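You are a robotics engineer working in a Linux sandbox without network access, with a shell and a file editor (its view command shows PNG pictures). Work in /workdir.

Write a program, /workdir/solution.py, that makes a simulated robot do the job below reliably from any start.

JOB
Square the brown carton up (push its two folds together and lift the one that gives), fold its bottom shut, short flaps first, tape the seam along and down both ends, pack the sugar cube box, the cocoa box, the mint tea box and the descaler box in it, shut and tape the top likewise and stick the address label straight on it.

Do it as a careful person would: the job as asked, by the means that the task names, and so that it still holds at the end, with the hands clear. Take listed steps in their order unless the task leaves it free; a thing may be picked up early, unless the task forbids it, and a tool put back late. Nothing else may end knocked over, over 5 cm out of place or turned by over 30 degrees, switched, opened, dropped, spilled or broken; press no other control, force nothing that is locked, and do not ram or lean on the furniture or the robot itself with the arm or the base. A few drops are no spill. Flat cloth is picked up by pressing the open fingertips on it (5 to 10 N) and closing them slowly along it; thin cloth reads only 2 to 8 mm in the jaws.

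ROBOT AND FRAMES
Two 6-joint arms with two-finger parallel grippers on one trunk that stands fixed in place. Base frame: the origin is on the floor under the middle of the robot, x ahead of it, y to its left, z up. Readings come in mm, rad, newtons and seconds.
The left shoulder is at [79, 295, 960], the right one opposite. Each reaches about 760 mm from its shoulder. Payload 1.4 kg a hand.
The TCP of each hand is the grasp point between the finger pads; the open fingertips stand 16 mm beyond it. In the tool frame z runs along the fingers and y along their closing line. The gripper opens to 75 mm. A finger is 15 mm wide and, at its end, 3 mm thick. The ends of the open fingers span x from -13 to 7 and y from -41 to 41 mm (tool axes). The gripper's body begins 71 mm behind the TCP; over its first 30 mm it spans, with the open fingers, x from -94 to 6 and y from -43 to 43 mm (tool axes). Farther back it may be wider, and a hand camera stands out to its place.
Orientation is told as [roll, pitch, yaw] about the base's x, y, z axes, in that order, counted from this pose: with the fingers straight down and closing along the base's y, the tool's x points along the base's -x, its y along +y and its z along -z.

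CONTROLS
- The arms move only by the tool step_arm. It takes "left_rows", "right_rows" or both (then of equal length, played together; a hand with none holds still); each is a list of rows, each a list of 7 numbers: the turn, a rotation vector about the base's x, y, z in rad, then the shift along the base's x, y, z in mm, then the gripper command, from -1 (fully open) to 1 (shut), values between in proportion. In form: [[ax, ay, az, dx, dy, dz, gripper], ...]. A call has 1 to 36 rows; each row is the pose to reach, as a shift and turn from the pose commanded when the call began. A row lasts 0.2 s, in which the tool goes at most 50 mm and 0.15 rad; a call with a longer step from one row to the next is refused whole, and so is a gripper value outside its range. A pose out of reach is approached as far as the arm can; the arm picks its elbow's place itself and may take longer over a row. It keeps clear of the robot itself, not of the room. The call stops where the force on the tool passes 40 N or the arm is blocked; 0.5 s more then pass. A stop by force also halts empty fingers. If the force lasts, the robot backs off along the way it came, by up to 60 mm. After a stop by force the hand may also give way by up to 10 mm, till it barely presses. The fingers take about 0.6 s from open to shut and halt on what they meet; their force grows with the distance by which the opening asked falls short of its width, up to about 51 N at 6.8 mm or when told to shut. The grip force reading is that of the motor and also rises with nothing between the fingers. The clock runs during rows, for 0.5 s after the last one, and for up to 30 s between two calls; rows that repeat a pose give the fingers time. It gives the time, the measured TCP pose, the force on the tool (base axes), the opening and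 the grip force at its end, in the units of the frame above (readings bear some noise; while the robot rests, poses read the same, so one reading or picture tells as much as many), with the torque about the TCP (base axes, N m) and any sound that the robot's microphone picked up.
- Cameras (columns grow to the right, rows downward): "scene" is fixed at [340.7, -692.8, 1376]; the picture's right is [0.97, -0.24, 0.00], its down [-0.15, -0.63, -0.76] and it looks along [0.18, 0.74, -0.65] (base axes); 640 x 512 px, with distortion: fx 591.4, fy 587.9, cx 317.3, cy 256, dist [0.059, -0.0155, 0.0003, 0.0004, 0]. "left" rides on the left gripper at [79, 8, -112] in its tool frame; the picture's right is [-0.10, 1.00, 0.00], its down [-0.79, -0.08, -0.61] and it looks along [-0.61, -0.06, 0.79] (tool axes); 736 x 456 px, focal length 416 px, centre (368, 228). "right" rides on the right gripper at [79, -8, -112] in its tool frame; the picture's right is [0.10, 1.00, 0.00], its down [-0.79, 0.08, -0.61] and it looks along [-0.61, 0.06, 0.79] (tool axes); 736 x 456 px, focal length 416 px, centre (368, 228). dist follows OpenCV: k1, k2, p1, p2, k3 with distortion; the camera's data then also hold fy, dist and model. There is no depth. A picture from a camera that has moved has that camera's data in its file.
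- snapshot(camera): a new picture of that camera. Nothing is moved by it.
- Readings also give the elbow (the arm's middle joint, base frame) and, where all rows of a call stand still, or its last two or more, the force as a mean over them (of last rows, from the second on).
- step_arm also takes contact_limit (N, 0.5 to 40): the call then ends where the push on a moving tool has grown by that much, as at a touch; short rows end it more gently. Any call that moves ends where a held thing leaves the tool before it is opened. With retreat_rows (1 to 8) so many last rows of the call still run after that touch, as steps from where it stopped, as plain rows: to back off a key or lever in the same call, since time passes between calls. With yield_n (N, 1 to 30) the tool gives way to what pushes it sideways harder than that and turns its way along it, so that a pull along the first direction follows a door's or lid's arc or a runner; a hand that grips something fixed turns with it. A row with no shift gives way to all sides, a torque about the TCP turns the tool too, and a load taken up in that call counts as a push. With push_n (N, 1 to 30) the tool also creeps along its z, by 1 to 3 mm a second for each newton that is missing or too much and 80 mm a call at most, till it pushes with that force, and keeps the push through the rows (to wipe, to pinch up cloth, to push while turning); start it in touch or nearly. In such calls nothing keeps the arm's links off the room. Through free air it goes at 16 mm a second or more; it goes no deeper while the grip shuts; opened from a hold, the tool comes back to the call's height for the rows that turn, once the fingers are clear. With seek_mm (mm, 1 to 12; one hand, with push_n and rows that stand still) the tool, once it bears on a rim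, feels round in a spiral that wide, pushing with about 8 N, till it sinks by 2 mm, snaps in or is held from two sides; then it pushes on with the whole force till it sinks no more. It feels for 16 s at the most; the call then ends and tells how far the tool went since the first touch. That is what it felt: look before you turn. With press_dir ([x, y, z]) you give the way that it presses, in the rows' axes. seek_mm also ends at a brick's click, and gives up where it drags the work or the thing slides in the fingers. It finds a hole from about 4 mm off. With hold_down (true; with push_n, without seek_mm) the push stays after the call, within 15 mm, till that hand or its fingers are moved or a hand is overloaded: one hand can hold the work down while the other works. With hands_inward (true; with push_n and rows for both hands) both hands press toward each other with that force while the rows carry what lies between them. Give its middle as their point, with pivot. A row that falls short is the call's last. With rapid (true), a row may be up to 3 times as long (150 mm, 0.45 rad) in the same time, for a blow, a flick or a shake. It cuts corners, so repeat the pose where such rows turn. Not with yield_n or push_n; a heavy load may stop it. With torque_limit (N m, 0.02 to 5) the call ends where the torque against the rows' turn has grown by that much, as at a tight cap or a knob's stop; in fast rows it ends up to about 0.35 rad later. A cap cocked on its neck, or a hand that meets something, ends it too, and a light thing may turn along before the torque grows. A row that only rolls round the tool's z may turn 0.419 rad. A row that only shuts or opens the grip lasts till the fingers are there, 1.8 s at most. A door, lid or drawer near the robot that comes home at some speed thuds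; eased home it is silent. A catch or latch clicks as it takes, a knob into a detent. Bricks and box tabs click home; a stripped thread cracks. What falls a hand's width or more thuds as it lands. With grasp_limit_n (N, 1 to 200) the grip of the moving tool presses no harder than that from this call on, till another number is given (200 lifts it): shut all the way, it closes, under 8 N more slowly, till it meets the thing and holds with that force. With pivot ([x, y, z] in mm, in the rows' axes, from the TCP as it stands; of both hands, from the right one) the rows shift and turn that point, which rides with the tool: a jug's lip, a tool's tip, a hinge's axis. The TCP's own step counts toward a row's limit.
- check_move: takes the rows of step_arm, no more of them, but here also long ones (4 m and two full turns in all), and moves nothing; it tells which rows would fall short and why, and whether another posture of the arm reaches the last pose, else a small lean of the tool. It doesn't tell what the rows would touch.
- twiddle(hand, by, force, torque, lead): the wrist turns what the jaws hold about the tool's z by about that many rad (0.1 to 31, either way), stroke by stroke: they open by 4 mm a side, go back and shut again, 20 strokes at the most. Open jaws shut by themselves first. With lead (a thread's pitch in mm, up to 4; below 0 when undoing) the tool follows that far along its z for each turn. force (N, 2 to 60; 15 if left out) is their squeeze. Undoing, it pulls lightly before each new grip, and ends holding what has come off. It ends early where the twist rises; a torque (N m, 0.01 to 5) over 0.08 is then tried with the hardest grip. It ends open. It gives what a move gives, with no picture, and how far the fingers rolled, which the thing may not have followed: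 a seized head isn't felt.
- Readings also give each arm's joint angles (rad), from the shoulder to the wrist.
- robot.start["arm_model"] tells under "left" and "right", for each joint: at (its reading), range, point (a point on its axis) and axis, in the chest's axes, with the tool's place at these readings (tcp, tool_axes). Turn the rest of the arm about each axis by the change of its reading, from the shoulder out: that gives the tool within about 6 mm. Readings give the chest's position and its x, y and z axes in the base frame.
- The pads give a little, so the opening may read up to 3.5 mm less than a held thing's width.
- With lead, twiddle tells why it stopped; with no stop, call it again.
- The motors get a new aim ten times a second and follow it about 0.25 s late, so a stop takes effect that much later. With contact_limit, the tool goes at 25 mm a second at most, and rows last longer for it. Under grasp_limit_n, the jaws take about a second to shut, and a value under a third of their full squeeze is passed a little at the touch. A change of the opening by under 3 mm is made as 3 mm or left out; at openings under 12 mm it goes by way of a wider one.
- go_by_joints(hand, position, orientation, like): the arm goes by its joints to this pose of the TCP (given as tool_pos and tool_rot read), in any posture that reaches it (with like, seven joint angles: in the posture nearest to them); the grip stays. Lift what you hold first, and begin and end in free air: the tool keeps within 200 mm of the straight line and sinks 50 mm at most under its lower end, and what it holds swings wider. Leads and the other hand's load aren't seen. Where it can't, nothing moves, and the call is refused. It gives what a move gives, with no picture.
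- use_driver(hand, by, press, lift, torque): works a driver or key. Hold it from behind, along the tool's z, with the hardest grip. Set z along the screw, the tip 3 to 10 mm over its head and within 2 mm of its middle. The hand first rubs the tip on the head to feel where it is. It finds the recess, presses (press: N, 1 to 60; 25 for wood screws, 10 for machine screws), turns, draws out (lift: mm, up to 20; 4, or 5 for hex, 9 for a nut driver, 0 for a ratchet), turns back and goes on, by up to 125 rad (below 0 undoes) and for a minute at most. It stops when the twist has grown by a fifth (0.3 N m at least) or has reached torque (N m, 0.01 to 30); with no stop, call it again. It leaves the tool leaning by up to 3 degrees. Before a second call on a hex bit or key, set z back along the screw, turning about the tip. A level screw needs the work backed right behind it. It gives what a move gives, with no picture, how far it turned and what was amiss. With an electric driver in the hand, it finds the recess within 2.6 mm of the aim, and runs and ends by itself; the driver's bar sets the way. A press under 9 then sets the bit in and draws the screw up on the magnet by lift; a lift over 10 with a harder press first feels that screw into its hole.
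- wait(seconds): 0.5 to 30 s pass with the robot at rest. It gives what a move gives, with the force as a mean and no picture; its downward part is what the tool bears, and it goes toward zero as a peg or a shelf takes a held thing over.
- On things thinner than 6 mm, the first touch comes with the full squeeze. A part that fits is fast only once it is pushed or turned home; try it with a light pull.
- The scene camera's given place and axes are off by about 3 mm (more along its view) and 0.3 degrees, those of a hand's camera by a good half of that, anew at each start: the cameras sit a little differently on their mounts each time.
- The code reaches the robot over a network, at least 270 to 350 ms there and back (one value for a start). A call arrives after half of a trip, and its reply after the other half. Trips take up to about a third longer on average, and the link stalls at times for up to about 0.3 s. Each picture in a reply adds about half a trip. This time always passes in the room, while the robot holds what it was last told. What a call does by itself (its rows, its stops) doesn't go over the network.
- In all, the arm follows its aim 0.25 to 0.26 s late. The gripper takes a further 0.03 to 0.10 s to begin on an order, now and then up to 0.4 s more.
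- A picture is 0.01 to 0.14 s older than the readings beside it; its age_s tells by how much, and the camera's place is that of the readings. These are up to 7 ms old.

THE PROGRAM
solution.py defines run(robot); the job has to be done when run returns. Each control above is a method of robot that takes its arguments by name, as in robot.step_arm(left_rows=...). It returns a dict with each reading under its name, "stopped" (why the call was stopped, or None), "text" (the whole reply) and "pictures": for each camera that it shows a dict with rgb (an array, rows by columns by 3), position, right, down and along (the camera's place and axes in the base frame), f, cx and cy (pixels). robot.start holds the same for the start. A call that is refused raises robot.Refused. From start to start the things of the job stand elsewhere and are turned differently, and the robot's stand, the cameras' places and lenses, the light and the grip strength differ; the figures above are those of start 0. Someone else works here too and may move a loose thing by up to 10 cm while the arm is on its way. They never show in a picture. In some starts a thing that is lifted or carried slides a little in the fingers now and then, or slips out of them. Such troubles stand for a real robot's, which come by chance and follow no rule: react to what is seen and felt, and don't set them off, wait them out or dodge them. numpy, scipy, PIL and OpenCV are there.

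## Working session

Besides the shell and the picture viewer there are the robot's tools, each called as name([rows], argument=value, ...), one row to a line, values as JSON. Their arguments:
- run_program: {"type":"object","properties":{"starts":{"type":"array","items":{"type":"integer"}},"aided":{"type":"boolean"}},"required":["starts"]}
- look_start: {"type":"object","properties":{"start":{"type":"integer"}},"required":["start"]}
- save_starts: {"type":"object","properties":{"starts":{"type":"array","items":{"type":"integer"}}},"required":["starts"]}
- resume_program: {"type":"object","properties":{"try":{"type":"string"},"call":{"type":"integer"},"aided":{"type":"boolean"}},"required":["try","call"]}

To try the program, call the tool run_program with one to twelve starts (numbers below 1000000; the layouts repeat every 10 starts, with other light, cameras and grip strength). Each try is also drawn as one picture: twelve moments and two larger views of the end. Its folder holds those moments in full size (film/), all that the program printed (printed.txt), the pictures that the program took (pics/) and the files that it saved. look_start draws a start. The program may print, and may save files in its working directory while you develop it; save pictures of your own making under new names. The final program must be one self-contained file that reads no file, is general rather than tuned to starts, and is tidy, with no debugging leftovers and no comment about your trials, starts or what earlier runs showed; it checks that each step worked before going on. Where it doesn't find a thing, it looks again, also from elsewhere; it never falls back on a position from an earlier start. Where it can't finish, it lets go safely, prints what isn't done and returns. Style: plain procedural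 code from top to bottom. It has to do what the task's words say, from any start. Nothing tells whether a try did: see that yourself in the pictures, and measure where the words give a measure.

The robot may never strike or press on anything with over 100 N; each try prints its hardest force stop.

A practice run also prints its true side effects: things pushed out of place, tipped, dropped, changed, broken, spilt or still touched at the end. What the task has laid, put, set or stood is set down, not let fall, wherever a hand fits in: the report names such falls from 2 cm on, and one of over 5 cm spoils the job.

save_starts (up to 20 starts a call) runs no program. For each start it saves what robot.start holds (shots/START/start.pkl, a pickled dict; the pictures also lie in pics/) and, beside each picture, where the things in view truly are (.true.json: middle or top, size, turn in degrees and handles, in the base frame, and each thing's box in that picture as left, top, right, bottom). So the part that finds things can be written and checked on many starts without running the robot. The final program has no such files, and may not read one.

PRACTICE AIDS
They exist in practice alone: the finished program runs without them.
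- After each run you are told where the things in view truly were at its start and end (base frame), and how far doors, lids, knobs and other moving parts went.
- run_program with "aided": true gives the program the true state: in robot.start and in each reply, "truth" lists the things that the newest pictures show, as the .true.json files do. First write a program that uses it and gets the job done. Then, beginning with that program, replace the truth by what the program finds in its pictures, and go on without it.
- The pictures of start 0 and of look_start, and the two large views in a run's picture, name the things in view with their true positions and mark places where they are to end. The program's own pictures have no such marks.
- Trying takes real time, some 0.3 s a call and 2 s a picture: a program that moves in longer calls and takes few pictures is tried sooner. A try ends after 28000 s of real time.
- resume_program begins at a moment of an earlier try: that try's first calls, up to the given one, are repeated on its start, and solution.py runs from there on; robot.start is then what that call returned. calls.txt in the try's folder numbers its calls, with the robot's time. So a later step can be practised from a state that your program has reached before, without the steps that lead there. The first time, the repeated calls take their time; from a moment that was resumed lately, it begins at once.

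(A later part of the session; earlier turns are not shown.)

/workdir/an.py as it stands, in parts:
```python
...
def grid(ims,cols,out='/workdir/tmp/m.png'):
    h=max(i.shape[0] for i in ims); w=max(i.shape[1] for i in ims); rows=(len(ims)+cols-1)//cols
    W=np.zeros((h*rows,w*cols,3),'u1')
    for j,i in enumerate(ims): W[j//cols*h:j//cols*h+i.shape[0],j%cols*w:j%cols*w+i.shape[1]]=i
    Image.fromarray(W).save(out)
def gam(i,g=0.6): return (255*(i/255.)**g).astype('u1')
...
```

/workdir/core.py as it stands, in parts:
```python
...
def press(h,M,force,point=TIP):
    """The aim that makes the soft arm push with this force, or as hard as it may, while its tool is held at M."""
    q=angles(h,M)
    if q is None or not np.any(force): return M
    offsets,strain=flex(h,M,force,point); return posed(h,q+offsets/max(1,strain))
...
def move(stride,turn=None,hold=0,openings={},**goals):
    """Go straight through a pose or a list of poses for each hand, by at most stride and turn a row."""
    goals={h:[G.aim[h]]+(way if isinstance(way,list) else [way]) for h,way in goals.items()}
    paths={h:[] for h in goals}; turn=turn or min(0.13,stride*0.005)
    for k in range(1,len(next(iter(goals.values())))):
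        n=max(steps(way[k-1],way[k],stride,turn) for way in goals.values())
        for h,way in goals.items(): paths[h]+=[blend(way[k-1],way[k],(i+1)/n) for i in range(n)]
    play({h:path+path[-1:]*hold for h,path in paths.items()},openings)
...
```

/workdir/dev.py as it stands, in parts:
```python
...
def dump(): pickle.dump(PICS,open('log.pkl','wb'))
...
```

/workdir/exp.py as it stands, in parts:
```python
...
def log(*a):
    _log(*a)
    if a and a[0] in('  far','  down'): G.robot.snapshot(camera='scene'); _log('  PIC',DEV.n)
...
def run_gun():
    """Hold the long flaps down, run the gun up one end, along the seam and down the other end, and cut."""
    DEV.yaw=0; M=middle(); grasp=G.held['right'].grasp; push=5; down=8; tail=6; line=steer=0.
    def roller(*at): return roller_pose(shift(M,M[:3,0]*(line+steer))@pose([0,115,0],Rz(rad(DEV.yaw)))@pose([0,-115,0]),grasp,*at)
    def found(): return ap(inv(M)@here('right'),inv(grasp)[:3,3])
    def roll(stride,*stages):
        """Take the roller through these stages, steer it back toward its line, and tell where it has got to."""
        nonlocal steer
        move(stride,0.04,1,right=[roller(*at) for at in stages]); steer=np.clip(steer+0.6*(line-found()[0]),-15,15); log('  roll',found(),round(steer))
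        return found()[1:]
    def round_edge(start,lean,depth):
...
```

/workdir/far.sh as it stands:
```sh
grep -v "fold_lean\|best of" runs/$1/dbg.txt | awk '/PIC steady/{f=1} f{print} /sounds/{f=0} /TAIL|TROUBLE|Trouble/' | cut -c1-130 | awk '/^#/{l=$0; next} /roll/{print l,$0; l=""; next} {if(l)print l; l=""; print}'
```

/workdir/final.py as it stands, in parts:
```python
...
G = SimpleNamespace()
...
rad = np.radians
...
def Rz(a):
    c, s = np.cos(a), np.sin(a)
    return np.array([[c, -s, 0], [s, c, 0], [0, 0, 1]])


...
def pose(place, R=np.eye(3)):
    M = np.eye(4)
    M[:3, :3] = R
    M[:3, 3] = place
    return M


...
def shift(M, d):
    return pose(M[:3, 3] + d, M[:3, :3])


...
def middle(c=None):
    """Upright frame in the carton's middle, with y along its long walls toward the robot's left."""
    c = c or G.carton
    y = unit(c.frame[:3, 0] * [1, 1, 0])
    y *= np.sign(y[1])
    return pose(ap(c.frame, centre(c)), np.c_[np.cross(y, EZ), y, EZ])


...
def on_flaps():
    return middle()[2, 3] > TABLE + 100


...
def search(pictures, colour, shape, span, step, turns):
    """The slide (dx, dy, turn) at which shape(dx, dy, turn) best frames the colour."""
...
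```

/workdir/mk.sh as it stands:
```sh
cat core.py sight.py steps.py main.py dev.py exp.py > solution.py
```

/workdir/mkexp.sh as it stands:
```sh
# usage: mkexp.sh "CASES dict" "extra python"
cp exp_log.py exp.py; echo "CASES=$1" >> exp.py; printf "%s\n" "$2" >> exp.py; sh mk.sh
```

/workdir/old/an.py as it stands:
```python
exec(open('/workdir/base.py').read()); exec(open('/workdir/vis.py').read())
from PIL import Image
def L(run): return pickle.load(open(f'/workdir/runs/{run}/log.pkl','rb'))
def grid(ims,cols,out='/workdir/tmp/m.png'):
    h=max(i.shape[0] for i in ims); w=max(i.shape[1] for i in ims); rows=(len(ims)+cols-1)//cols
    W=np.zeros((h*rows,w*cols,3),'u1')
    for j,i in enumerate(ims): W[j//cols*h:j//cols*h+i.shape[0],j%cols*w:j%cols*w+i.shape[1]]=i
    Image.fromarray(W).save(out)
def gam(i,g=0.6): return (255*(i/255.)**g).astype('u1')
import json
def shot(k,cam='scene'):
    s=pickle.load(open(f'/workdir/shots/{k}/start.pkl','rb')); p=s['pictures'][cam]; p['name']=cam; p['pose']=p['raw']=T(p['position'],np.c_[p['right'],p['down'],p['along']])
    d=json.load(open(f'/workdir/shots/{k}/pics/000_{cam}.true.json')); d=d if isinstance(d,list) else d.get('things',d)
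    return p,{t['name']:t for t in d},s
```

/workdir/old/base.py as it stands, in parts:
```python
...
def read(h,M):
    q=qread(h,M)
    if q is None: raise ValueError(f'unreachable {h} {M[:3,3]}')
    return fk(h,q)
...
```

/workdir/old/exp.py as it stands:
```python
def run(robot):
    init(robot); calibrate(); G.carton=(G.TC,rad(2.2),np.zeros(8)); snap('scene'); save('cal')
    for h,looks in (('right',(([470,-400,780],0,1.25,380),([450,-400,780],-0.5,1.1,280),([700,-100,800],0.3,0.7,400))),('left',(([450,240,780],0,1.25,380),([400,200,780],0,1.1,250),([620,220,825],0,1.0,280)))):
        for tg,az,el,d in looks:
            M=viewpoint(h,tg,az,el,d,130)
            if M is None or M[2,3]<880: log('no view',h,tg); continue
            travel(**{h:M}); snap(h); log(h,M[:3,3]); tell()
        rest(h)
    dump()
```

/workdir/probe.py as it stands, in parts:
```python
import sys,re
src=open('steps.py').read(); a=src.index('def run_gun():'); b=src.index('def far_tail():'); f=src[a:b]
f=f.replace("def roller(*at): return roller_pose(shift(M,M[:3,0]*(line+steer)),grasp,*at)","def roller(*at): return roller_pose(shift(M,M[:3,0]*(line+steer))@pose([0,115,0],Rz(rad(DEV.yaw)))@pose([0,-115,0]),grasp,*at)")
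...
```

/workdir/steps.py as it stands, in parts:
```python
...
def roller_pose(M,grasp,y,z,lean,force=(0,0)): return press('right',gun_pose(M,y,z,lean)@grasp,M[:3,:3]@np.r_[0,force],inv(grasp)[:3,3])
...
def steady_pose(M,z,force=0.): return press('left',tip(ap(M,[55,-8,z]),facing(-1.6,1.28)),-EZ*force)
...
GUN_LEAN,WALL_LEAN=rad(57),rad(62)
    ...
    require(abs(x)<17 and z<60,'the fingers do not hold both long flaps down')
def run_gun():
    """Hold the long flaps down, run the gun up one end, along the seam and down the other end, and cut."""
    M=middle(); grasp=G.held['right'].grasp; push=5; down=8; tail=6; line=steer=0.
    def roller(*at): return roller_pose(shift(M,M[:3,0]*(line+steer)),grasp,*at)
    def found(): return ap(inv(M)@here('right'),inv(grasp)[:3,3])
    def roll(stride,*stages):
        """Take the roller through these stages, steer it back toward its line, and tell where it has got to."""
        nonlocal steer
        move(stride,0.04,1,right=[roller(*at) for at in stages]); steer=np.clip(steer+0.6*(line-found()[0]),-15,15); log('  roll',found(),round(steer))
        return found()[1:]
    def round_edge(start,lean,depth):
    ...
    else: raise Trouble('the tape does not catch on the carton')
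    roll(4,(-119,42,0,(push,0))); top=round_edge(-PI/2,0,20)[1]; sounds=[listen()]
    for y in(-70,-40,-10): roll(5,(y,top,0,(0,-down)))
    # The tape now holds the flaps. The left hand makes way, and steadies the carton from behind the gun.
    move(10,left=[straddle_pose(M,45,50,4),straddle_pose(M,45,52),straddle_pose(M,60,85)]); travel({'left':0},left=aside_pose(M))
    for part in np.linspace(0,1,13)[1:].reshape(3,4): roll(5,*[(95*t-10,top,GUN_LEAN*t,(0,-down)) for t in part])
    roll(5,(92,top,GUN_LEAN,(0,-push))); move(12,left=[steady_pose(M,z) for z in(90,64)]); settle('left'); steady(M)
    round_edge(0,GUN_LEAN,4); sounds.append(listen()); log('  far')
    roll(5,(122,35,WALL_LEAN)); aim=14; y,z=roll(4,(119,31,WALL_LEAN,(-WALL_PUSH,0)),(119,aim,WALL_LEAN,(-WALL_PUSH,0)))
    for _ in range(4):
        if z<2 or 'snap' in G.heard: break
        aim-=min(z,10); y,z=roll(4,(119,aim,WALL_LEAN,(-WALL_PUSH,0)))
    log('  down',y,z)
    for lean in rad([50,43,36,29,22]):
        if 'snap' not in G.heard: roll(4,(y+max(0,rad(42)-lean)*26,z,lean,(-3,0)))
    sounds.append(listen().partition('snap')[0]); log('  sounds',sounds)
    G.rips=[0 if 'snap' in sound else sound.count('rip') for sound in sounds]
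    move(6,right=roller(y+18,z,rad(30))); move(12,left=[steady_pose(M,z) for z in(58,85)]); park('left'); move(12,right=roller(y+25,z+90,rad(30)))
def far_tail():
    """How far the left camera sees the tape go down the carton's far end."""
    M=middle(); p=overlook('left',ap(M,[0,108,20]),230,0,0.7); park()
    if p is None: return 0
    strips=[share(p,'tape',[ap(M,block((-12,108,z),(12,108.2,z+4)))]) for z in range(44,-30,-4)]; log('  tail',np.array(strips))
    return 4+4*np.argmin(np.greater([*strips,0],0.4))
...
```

View /workdir/tmp/m.png

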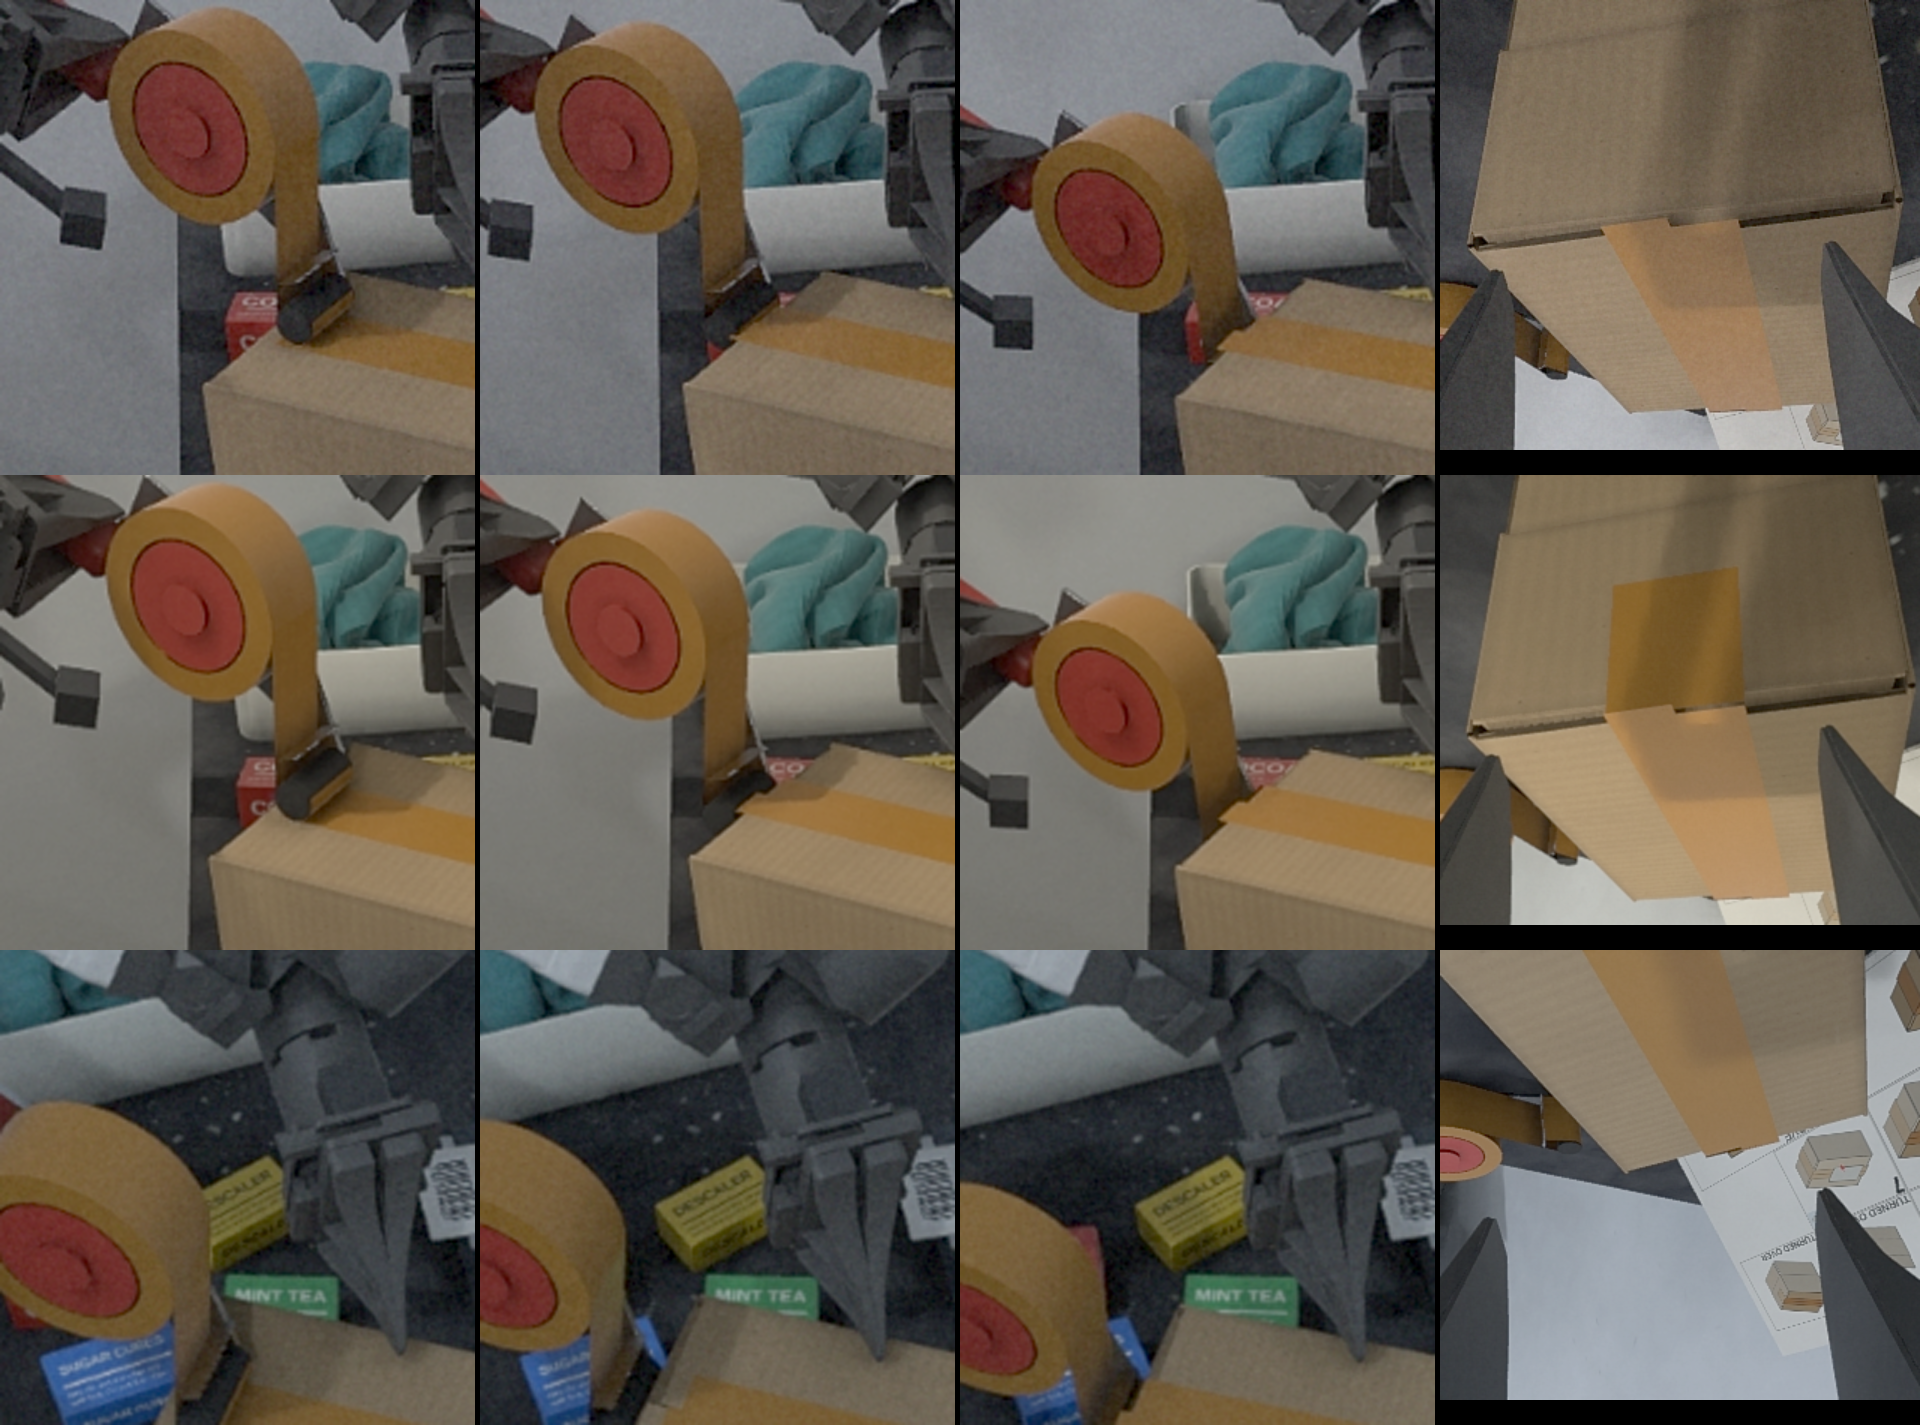

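```bash
cd /workdir; cat > tmp/lean2.py <<'E'
import re,glob,sys,numpy as np
num=lambda s: np.array([float(x) for x in s.split()])
rows=[]
for d in sorted(sum((glob.glob(f'runs/{p}*') for p in sys.argv[1:]),[])):
    try: L=open(d+'/dbg.txt').read().split('\n')
    except: continue
    st=None; seq=None; row=None; c=None
    for l in L:
        if l.startswith('== '): st=l.split()[1]
        m=re.match(r'\s+SEE carton \[([^\]]*)\] (\S+) sk (\d+)',l)
        if m:
            c1=num(m[1]); h1=float(m[2])
            if row is not None:
                ey=np.array([np.cos(hd),np.sin(hd),0]); row.update(dy=(c1-c)@ey,dh=h1-np.degrees(hd),sk=int(m[3])); rows.append(row); row=None
            c=c1; hd=np.radians(h1)
        m=re.match(r'#\d+ t=\S+ ([RL]) \[([^\]]*)\] e=\[([^\]]*)\] F=\[([^\]]*)\] w=([\d.]*)',l)
        if m:
            if m[1]=='R': e=num(m[3]); F=num(m[4]); w=float(m[5])
            else: eL=num(m[3]); FL=num(m[4])
        m=re.match(r'\s+gun aside (\S+)',l)
        if m: aside=int(m[1])
        m=re.match(r'\s+roll \[([^\]]*)\] (\S+)',l)
        if m and seq is not None:
            ey=np.array([np.cos(hd),np.sin(hd),0]); seq.append((*num(m[1]),-e@ey*-1,F@ey,float(m[2])))
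        if l.startswith('  touch'): near=num(re.search(r'\[([^\]]*)\]',l)[1])[1]; seq=None
        if l.startswith('  far'): seq=[]
        if l.startswith('  down'): s=np.array(seq[1:]).mean(0); fl=FL[2]
        if l.startswith('  sounds'):
            row=dict(far=eval(l[9:])[2].count('rip'),run=d[5:],st=st,aside=aside,near=near,y=s[1],e=s[3],F=s[4],steer=s[5],FL=fl,hd=np.degrees(hd),x=c[0],w=w)
import pickle; pickle.dump(rows,open('tmp/rows.pkl','wb'))
keys=['aside','near','y','e','F','steer','FL','hd','x','w','dy','dh','sk']
print(keys)
for r in rows:
    if r['far']<2: print(r['far'],r['run'],r['st'],*['%.1f'%r[k] for k in keys])
for st in('9','21'):
    A=np.array([[r[k] for k in keys] for r in rows if r['far']>1 and r['st']==st]); print(st,len(A))
    for q in(2,10,50,90,98): print('  q',q,*['%.1f'%v for v in np.percentile(A,q,0)])
E
python3 tmp/lean2.py 153 154 16 17 180 187 188
```

```text
['aside', 'near', 'y', 'e', 'F', 'steer', 'FL', 'hd', 'x', 'w', 'dy', 'dh', 'sk']
1 153_start85 9 4.0 -112.3 111.5 21.7 5.2 2.8 12.3 146.0 476.0 21.8 -3.6 3.0 87.0
1 154_start95 9 2.0 -111.4 110.9 22.2 4.0 1.8 12.5 146.0 491.0 21.8 -7.8 3.0 88.0
1 180_start123 9 -11.0 -114.4 104.0 16.6 3.0 11.0 13.6 143.0 472.0 21.8 -11.4 5.0 87.0
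1 180_start138 9 4.0 -115.1 113.1 20.4 4.9 6.0 12.7 147.0 475.0 21.8 -8.0 4.0 87.0
0 187_start1015 9 7.0 -110.3 112.2 22.3 3.9 3.8 11.7 146.0 493.0 21.8 -7.2 4.0 87.0
1 187_start1015 9 7.0 -110.6 80.3 1.2 1.0 8.0 12.2 146.0 492.0 21.8 0.0 0.0 87.0
0 187_start1015 9 7.0 -110.1 111.3 21.2 5.3 4.8 10.7 145.0 495.0 21.8 -7.3 3.0 87.0
0 187_start1015 9 7.0 -110.7 110.5 21.8 4.9 5.0 12.3 145.0 494.0 21.8 -7.0 2.0 87.0
1 187_start1015 9 7.0 -110.2 108.9 20.2 4.1 6.8 10.6 144.0 481.0 21.8 -8.7 3.0 87.0
1 187_start1017 9 10.0 -111.5 111.2 22.1 4.5 5.7 12.0 144.0 498.0 21.9 -24.3 1.0 87.0
0 188_start1015 9 8.0 -110.3 113.2 22.5 4.9 2.8 12.3 146.0 491.0 21.8 -4.7 3.0 87.0
9 49
  q 2 -6.0 -117.4 108.7 18.6 3.6 0.1 11.6 143.0 471.9 21.7 -10.3 0.0 87.0
  q 10 -1.4 -116.6 110.0 19.3 3.8 0.8 12.0 144.0 473.8 21.7 -8.7 0.8 87.0
  q 50 5.0 -114.6 112.3 21.5 4.7 2.7 12.7 145.0 488.0 21.8 -4.4 3.0 87.0
  q 90 8.0 -111.6 114.4 23.5 5.3 4.7 14.1 147.0 493.0 21.9 -0.4 3.0 88.0
  q 98 9.0 -110.8 115.7 24.7 5.6 6.0 14.4 147.1 495.0 21.9 0.0 5.0 88.0
21 49
  q 2 -13.1 -117.5 109.0 20.7 3.4 -0.8 8.6 136.0 477.0 21.7 -10.6 -1.0 88.9
  q 10 -7.0 -116.7 111.9 23.6 3.9 0.7 8.8 137.0 490.0 21.8 -8.5 0.0 89.0
  q 50 3.0 -114.5 114.2 26.1 5.0 3.0 9.4 141.0 511.0 21.8 -0.8 0.0 89.0
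  q 90 7.2 -111.1 117.7 28.0 5.5 7.1 10.3 143.0 525.2 21.9 0.4 1.0 89.2
  q 98 8.0 -109.5 119.3 28.7 6.2 9.1 10.8 147.0 529.3 21.9 0.7 3.0 90.0
```

```bash
cd /workdir; cat > probe2.py <<'E'
import sys,re
src=open('steps.py').read(); a=src.index('def run_gun():'); b=src.index('def far_tail():'); f=src[a:b]
i=f.index("    roll(5,(122,35,WALL_LEAN))"); j=f.index("    log('  down'")
f=f[:i]+f"""    roll(5,(122,31,WALL_LEAN))
    for zz,force,counter in {sys.argv[1]}:
        log('  probe',zz,force,counter)
        if counter is not None: move(8,left=press('left',steady_pose(M,58),M[:3,:3]@[0,counter,-12 if on_flaps() else -8]))
        y,z=roll(4,(119,zz,WALL_LEAN,(-force,0)))
"""+f[j:]
print('RETRY=0\n'+f)
E
sh mkexp.sh "{'187_start1015/st_8':9}" "$(python3 probe2.py '[(24,4,3),(20,5,None),(18,6,None),(14,7,None),(4,7,None),(-6,7,None)]')"; grep -n "STIFFNESS=\|FRICTION=\|GREATEST_FLEX=" core.py; python3 - <<'E'
import re,glob,collections
C=collections.Counter()
for d in sorted(sum((glob.glob(f'runs/{p}*') for p in('153','154','17','180','187')),[])):
    try: L=open(d+'/dbg.txt').read().split('\n')
    except: continue
    seq=None
    for l in L:
        if l.startswith('== '): st=l.split()[1]
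        if l.startswith('  far'): seq=[]
        if l.startswith('#') and seq is not None: seq.append('s' if 'snap' in l else str(l.count('rip')))
        if l.startswith('  down') and seq is not None: seq.append('|')
        if l.startswith('  sounds'): C[st,''.join(seq)]+=1; seq=None
for k,v in sorted(C.items()): print(k,v,end='; ')
E
```

```text
82:STIFFNESS=np.array([80,80,80,10,10,10.])
83:FRICTION=np.array([4,11,9,10,9,7])/1000
85:GREATEST_FLEX=np.array([0.2,0.2,0.2,0.21,0.39,0.39])
('21', '010s|') 2; ('21', '0110|00s') 1; ('21', '0110|s') 3; ('21', '011s|') 10; ('21', '011|00s') 3; ('21', '011|s') 3; ('21', '01s|') 1; ('21', '0201|00s') 1; ('21', '0201|s') 1; ('21', '020s|') 3; ('21', '0210|00s') 1; ('21', '0210|s') 2; ('21', '021s|') 10; ('21', '021|00s') 2; ('21', '021|s') 2; ('21', '02s|') 4; ('9', '00000|00s') 3; ('9', '001000|00000') 1; ('9', '01000|00s') 3; ('9', '0100|00s') 2; ('9', '0100|0s') 1; ('9', '01010|00s') 2; ('9', '0101|00s') 3; ('9', '0101|0s') 1; ('9', '0110|00s') 8; ('9', '0110|0s') 2; ('9', '0110|1s') 1; ('9', '02000|00s') 2; ('9', '02001|00s') 1; ('9', '02010|00s') 10; ('9', '02010|0s') 2; ('9', '0201|00s') 8; ('9', '0201|0s') 1; ('9', '0210|00s') 7; ('9', '12010|00s') 1; 
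```

resume_program(try="187_start1015", call=205)

```text
start 1015: the program ran to its end; ended at 827 s after 104 calls; force stops 0; side effects: none; picture: runs/191_start1015/film.png
truly, at the start (base frame, mm): brown carton middle [508.0, -119.0, 752.0], turned -74.0 degrees; sugar cube box middle [424.0, 153.0, 768.0], turned 20.0 degrees; brown carton inside top [465.0, -131.0, 828.0], turned -74.0 degrees; cocoa box middle [412.0, 259.0, 770.0], turned -13.0 degrees; mint tea box middle [537.0, 156.0, 770.0], turned -15.0 degrees; descaler box middle [534.0, 264.0, 765.0], turned -2.0 degrees; address label middle [668.0, 182.0, 825.0], turned -69.0 degrees; brown carton left bottom flap middle [418.0, -113.0, 758.0], turned to 0.0 degrees (shut 90.0, open 0.0); brown carton front bottom flap middle [423.0, -143.0, 752.0], turned to 0.0 degrees (shut 90.0, open 0.0); brown carton left wall middle [500.0, -90.0, 758.0], turned to 2.0 degrees (shut 90.0, open 0.0); brown carton back bottom flap middle [464.0, -287.0, 761.0], turned to 0.0 degrees (shut 90.0, open 0.0); brown carton right bottom flap middle [477.0, -315.0, 754.0], turned to -0.0 degrees (shut 90.0, open 0.0); brown carton back wall middle [550.0, -263.0, 761.0], turned to 178.0 degrees (shut 90.0, open 0.0); brown carton left top flap middle [582.0, -66.0, 758.0], turned to 0.0 degrees (shut 90.0, open 0.0); brown carton front top flap middle [594.0, -94.0, 752.0], turned to 0.0 degrees (shut 90.0, open 0.0); brown carton right wall middle [558.0, -292.0, 754.0], turned to 2.0 degrees (shut 90.0, open 0.0)
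truly, at the end (base frame, mm): brown carton middle [468.0, -161.0, 876.0], turned -29.0 degrees; sugar cube box middle [424.0, 153.0, 768.0], turned 20.0 degrees; brown carton inside top [505.0, -94.0, 921.0], turned -29.0 degrees; cocoa box middle [412.0, 259.0, 770.0], turned -13.0 degrees; descaler box middle [534.0, 264.0, 765.0], turned -2.0 degrees; address label middle [668.0, 182.0, 825.0], turned -69.0 degrees; teal t-shirt middle [488.0, 492.0, 799.0], its own corners (two of the hem, then the upper outer ends) [[495.0, 400.0, 758.0], [470.0, 503.0, 757.0], [611.0, 412.0, 767.0], [428.0, 425.0, 756.0]], the middle of its top edge [519.0, 601.0, 759.0], 12% lying open; kit crate middle [510.0, 501.0, 792.0], turned 0.0 degrees; red tape gun middle [513.0, -507.0, 779.0], turned 40.0 degrees
truly, parts that move: brown carton left bottom flap turns from 90 (shut) to 0 (open) degrees: 0 at the start, 0 to 94.8 on the way, 94.5 at the end; brown carton front bottom flap turns from 90 (shut) to 0 (open) degrees: 0 at the start, 0 to 90.4 on the way, 90.2 at the end; brown carton left wall turns from 90 (shut) to 0 (open) degrees: 2 at the start, 2 to 87.6 on the way, 87.6 at the end; brown carton back bottom flap turns from 90 (shut) to 0 (open) degrees: 0 at the start, 0 to 90.6 on the way, 90.5 at the end; brown carton right bottom flap turns from 90 (shut) to 0 (open) degrees: -0 at the start, -0 to 99.9 on the way, 99.6 at the end; brown carton back wall turns from 90 (shut) to 0 (open) degrees: 178 at the start, 92.2 to 178 on the way, 92.4 at the end; brown carton left top flap turns from 90 (shut) to 0 (open) degrees: 0 at the start, 0 to 1.2 on the way, 1 at the end; brown carton front top flap turns from 90 (shut) to 0 (open) degrees: 0 at the start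, 0 to 1 on the way, 0.8 at the end
```

```bash
cd /workdir; sh far.sh 191_start1015; grep "SEE carton" runs/191_start1015/dbg.txt | tail -2
```

```text
  PIC steady 273
#275 t=748 R [ 309.9   67.4 1067.8] e=[ 5.1 -0.8 38.2] F=[-0.2 -2.9 -0.4] w=21.8;    roll [ 7.  97.4 57.8] 5
#276 t=750 R [ 300.6   69.5 1068.3] e=[ 3.8  0.8 38. ] F=[ 3.   0.4 -1.4] w=21.8;    roll [  4.9 105.9  58.6] 2
#277 t=751 R [ 289.    72.9 1066.4] e=[ 0.6  2.  34. ] F=[ 1.5  3.4 -1.9] w=21.8;    roll [  1.4 118.   56.2] 1
#278 t=753 R [ 280.5   76.6 1049.7] e=[-2.7  3.9 20. ] F=[-1.3 -3.1 -2.1] w=21.8; ['heard: rip']   roll [ -6.  128.1  39.3] 5
  far
  PIC 279
#280 t=755 R [ 274.7   86.3 1034.6] e=[-2.7  0.2  9.2] F=[ 0.1  0.4 -1.1] w=21.8;    roll [  7.7 126.7  36.1] 0
  probe 24 4 3
#282 t=759 R [ 276.6   81.5 1030.1] e=[-17.1  15.6  14.6] F=[-4.5  2.6 -1. ] w=21.8;    roll [  4.9 121.   33.4] -3
  probe 20 5 None
#283 t=760 R [ 278.3   75.8 1024.2] e=[-17.3  16.   13.3] F=[-4.   2.4 -1.2] w=21.8;    roll [ -2.9 114.6  30.4] -1
  probe 18 6 None
#284 t=762 R [ 279.4   76.  1021.9] e=[-21.1  18.7  13.5] F=[-6.   2.  -1.4] w=21.8;    roll [ -2.8 113.1  29. ] 1
  probe 14 7 None
#285 t=763 R [ 287.8   71.3 1016. ] e=[-16.9  16.4  12. ] F=[-3.5  1.4 -2.6] w=21.8;    roll [ -9.2 100.4  28.7] 6
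  probe 4 7 None
#286 t=765 R [ 289.6   74.2 1003.1] e=[-18.5  15.1   8.8] F=[-6.6 -1.6 -2.6] w=21.8;    roll [ -7.3 100.   17. ] 11
  probe -6 7 None
#287 t=767 R [291.3  78.7 993.1] e=[-19.5  16.2   8.7] F=[-4.8 -0.9 -2.4] w=21.8;    roll [ -1.8 100.9   7.1] 12
  down 100.87142692542557 7.065624464846323
  PIC 288
#289 t=771 R [ 320.    63.9 1032.5] e=[-15.   10.6   0.7] F=[-4.3  1.5 -7.6] w=21.8;    roll [ 11.2 101.3   8.9] 5
#290 t=774 R [ 331.4   49.  1049.5] e=[-15.8  11.7   2.1] F=[-2.3  2.2 -8.1] w=21.8;    roll [  7.4 101.3  12.2] 1
#291 t=776 R [ 343.9   36.1 1063.7] e=[-16.   12.3   2.9] F=[-2.7  3.7 -7.4] w=21.8; ['heard: snap']   roll [  5.2 102.9  15. ] -3
  sounds [' rip, rip rip', ' rip rip rip rip, rip rip, rip rip rip rip', ' ']
  TAIL 4
    if not condition: raise Trouble(complaint)
<run_path>.Trouble: the tape does not go down the far end
  SEE carton [494. -84. 877.] 146 sk 87 [90 90 90 90  0  0  0  0]
  SEE carton [509. -98. 877.] 151 sk 87 [90 90 90 90  0  0  0  0]
```

```bash
cd /workdir; cat > probe3.py <<'E'
import sys,re
src=open('steps.py').read(); a=src.index('def run_gun():'); b=src.index('def far_tail():'); f=src[a:b]
f=f.replace("def roller(*at): return roller_pose(shift(M,M[:3,0]*(line+steer)),grasp,*at)","def roller(*at): return roller_pose(shift(M,M[:3,0]*(line+steer))@pose([0,115,0],Rz(rad(DEV.yaw)))@pose([0,-115,0]),grasp,*at)")
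f=f.replace("    M=middle(); grasp=G.held","    DEV.yaw=0; M=middle(); grasp=G.held")
i=f.index("    roll(5,(122,35,WALL_LEAN))"); j=f.index("    log('  down'")
f=f[:i]+f"""    roll(5,(122,33,WALL_LEAN))
    for DEV.yaw,yy,zz,lean,fy,fz in {sys.argv[1]}:
        log('  probe',DEV.yaw,yy,zz,lean,fy,fz); y,z=roll(4,(yy,zz,rad(lean),(fy,fz)))
"""+f[j:]
print('RETRY=0\n'+f)
E
sh mkexp.sh "{'187_start1015/st_8':9}" "$(python3 probe3.py '[(0,119,20,62,-4.5,0),(-4,119,17,62,-4.5,0),(-8,119,14,62,-4.5,0),(0,119,11,62,-4.5,0),(5,119,8,62,-4.5,0),(9,119,5,62,-4.5,0),(0,119,5,62,-4.5,0),(0,119,15,62,-4.5,0),(0,119,25,62,-4.5,0),(0,117,33,62,-4.5,0),(0,117,38,62,-4,0),(0,119,25,62,-4.5,0),(0,119,12,62,-4.5,0),(0,119,0,62,-4.5,0)]')"
```

```text
(no output)
```

resume_program(try="187_start1015", call=205)

```text
start 1015: the program ran to its end; ended at 832 s after 104 calls; force stops 0; side effects: none; picture: runs/192_start1015/film.png
truly, at the start (base frame, mm): brown carton middle [508.0, -119.0, 752.0], turned -74.0 degrees; sugar cube box middle [424.0, 153.0, 768.0], turned 20.0 degrees; brown carton inside top [465.0, -131.0, 828.0], turned -74.0 degrees; cocoa box middle [412.0, 259.0, 770.0], turned -13.0 degrees; mint tea box middle [537.0, 156.0, 770.0], turned -15.0 degrees; descaler box middle [534.0, 264.0, 765.0], turned -2.0 degrees; address label middle [668.0, 182.0, 825.0], turned -69.0 degrees; brown carton left bottom flap middle [418.0, -113.0, 758.0], turned to 0.0 degrees (shut 90.0, open 0.0); brown carton front bottom flap middle [423.0, -143.0, 752.0], turned to 0.0 degrees (shut 90.0, open 0.0); brown carton left wall middle [500.0, -90.0, 758.0], turned to 2.0 degrees (shut 90.0, open 0.0); brown carton back bottom flap middle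 [464.0, -287.0, 761.0], turned to 0.0 degrees (shut 90.0, open 0.0); brown carton right bottom flap middle [477.0, -315.0, 754.0], turned to -0.0 degrees (shut 90.0, open 0.0); brown carton back wall middle [550.0, -263.0, 761.0], turned to 178.0 degrees (shut 90.0, open 0.0); brown carton left top flap middle [582.0, -66.0, 758.0], turned to 0.0 degrees (shut 90.0, open 0.0); brown carton front top flap middle [594.0, -94.0, 752.0], turned to 0.0 degrees (shut 90.0, open 0.0); brown carton right wall middle [558.0, -292.0, 754.0], turned to 2.0 degrees (shut 90.0, open 0.0)
truly, at the end (base frame, mm): brown carton middle [451.0, -151.0, 876.0], turned -32.0 degrees; brown carton inside top [491.0, -85.0, 921.0], turned -32.0 degrees; cocoa box middle [412.0, 259.0, 770.0], turned -13.0 degrees; descaler box middle [534.0, 264.0, 765.0], turned -2.0 degrees; address label middle [668.0, 182.0, 825.0], turned -69.0 degrees; teal t-shirt middle [488.0, 492.0, 799.0], its own corners (two of the hem, then the upper outer ends) [[495.0, 400.0, 758.0], [470.0, 503.0, 757.0], [611.0, 412.0, 767.0], [428.0, 425.0, 756.0]], the middle of its top edge [519.0, 601.0, 759.0], 12% lying open; kit crate middle [510.0, 501.0, 792.0], turned 0.0 degrees; red tape gun middle [517.0, -512.0, 779.0], turned 41.0 degrees; brown carton front bottom flap middle [471.0, -118.0, 927.0], turned to 90.3 degrees (shut 90.0, open 0.0)
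truly, parts that move: brown carton left bottom flap turns from 90 (shut) to 0 (open) degrees: 0 at the start, 0 to 94.8 on the way, 94.6 at the end; brown carton front bottom flap turns from 90 (shut) to 0 (open) degrees: 0 at the start, 0 to 90.5 on the way, 90.3 at the end; brown carton left wall turns from 90 (shut) to 0 (open) degrees: 2 at the start, 2 to 87.8 on the way, 87.8 at the end; brown carton back bottom flap turns from 90 (shut) to 0 (open) degrees: 0 at the start, 0 to 90.6 on the way, 90.6 at the end; brown carton right bottom flap turns from 90 (shut) to 0 (open) degrees: -0 at the start, -0 to 99.9 on the way, 99.6 at the end; brown carton back wall turns from 90 (shut) to 0 (open) degrees: 178 at the start, 92.1 to 178 on the way, 92.2 at the end; brown carton left top flap turns from 90 (shut) to 0 (open) degrees: 0 at the start, 0 to 1.2 on the way, 1 at the end; brown carton front top flap turns from 90 (shut) to 0 (open) degrees: 0 at the start, 0 to 1 on the way, 0.6 at the end
```

```bash
cd /workdir; sh far.sh 192_start1015 | sed 's/t=.*e=/e=/; s/w=21.8;//'; grep "SEE carton" runs/192_start1015/dbg.txt | tail -2
```

```text
  PIC steady 266
#268 e=[ 3.6 -2.2 37.6] F=[-0.9 -4.5 -2.4]     roll [ 3.1 96.  56.9] 6
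#269 e=[ 4.  -1.3 37.9] F=[ 0.2 -0.2 -1.1]     roll [  3.9 103.3  57.7] 4
#270 e=[ 3.  -0.3 35.1] F=[ 2.3  2.4 -2.2]     roll [  1.7 111.6  56.8] 3
#271 e=[-0.4  2.1 19.2] F=[ 0.5 -2.4 -2.8]     roll [ -2.9 127.3  38.6] 5
  far
  PIC 272
#273 e=[-2.6  0.8  7.9] F=[ 0.3 -0.4 -0.9]     roll [  7.6 125.7  38.5] 0
  probe 0 119 20 62 -4.5 0
#274 e=[-16.4  13.9  13.7] F=[-4.3  2.2 -1.2]     roll [ -0.5 114.5  31.4] 0
  probe -4 119 17 62 -4.5 0
#275 e=[-18.5  16.1  10.8] F=[-4.2 -1.5 -3.2]     roll [ -0.2 116.1  24.7] 0
  probe -8 119 14 62 -4.5 0
#276 e=[-19.9  18.7  12.2] F=[-4.  -1.1 -2.4]     roll [  0.6 118.   21.6] 0
  probe 0 119 11 62 -4.5 0
#277 e=[-16.9  14.5   6.8] F=[-3.1  6.7 -5.7]     roll [ -1.9 114.3  17.2] 1
  probe 5 119 8 62 -4.5 0
#278 e=[-17.2  13.9   7.4] F=[-2.5  5.4 -5.3]     roll [  1.4 115.   17.2] 0
  probe 9 119 5 62 -4.5 0
#279 e=[-17.8  13.    8.2] F=[-2.9  7.6 -9. ]     roll [  2.4 115.3  18. ] -1
  probe 0 119 5 62 -4.5 0
#280 e=[-17.6  13.8   6.6] F=[-3.2 -1.1 -3.8]     roll [ -3.7 114.3  11.2] 1
  probe 0 119 15 62 -4.5 0
#281 e=[-17.8  13.    2.7] F=[-3.6  2.4 -8.7]     roll [ -3.1 113.7  17.7] 3
  probe 0 119 25 62 -4.5 0
#282 e=[-17.8  13.5   2.8] F=[-4.3  2.  -8.3]     roll [ -0.8 114.2  27.8] 3
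  probe 0 117 33 62 -4.5 0
#283 e=[-19.2  14.2   3.7] F=[-4.1  3.  -8.7]     roll [ -0.5 113.7  36.8] 4
  probe 0 117 38 62 -4 0
#284 e=[-16.8  12.4   2.8] F=[-2.8  0.8 -8.8]     roll [  0.2 113.9  40.7] 4
  probe 0 119 25 62 -4.5 0
#285 e=[-16.4  14.   11.6] F=[-2.5  2.5 -1.3]     roll [  2.5 114.   35.1] 2
  probe 0 119 12 62 -4.5 0
#286 e=[-16.6  14.5  11.3] F=[-2.8  2.6 -1.6]     roll [  1.8 114.5  21.6] 1
  probe 0 119 0 62 -4.5 0
#287 e=[-16.1  14.6  11.3] F=[-2.5  3.  -1.4]     roll [  1.2 114.3   9.4] 0
  down 114.28852564750167 9.370956247719889
  PIC 288
#289 e=[-15.3  11.3   1.5] F=[-4.   2.4 -7.5]     roll [  0.2 115.4  10.8] 0
#290 e=[-15.9  12.1   2. ] F=[-2.9  2.3 -7.6]     roll [  1.9 115.6  12.8] -1
#291 e=[-16.7  12.2   3.1] F=[-6.6  1.2 -6.8]  ['heard: snap']   roll [  2.2 117.9  15.7] -2
  sounds [' rip, rip rip', ' rip rip rip rip, rip rip, rip rip, rip', ' ']
  TAIL 4
    if not condition: raise Trouble(complaint)
<run_path>.Trouble: the tape does not go down the far end
  SEE carton [493. -85. 877.] 146 sk 87 [90 90 90 90  0  0  0  0]
  SEE carton [494. -89. 877.] 149 sk 87 [90 90 90 90  0  0  0  0]
```

```bash
cd /workdir; python3 - <<'E'
exec(open('an.py').read())
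import glob
def im(f): return gam(np.array(Image.open(f).convert('RGB')),0.7)
out=[]
for f in ['187_start1017/pics/451_left','187_start1017/pics/539_left','187_start1015/pics/533_left','187_start1015/pics/730_left']+[sorted(glob.glob(f'runs/{r}_start1015/pics/*_left.png'))[-1][5:-4] for r in(188,190,191,192)]:
    i=np.ascontiguousarray(cv2.resize(im('runs/'+f+'.png')[0:330,190:570],None,fx=1.25,fy=1.25)); cv2.putText(i,f[:3]+f[9:13]+' '+f[-8:],(4,16),0,0.6,(255,255,0),2); out.append(i)
grid(out,4)
E
```

```text
(no output)
```

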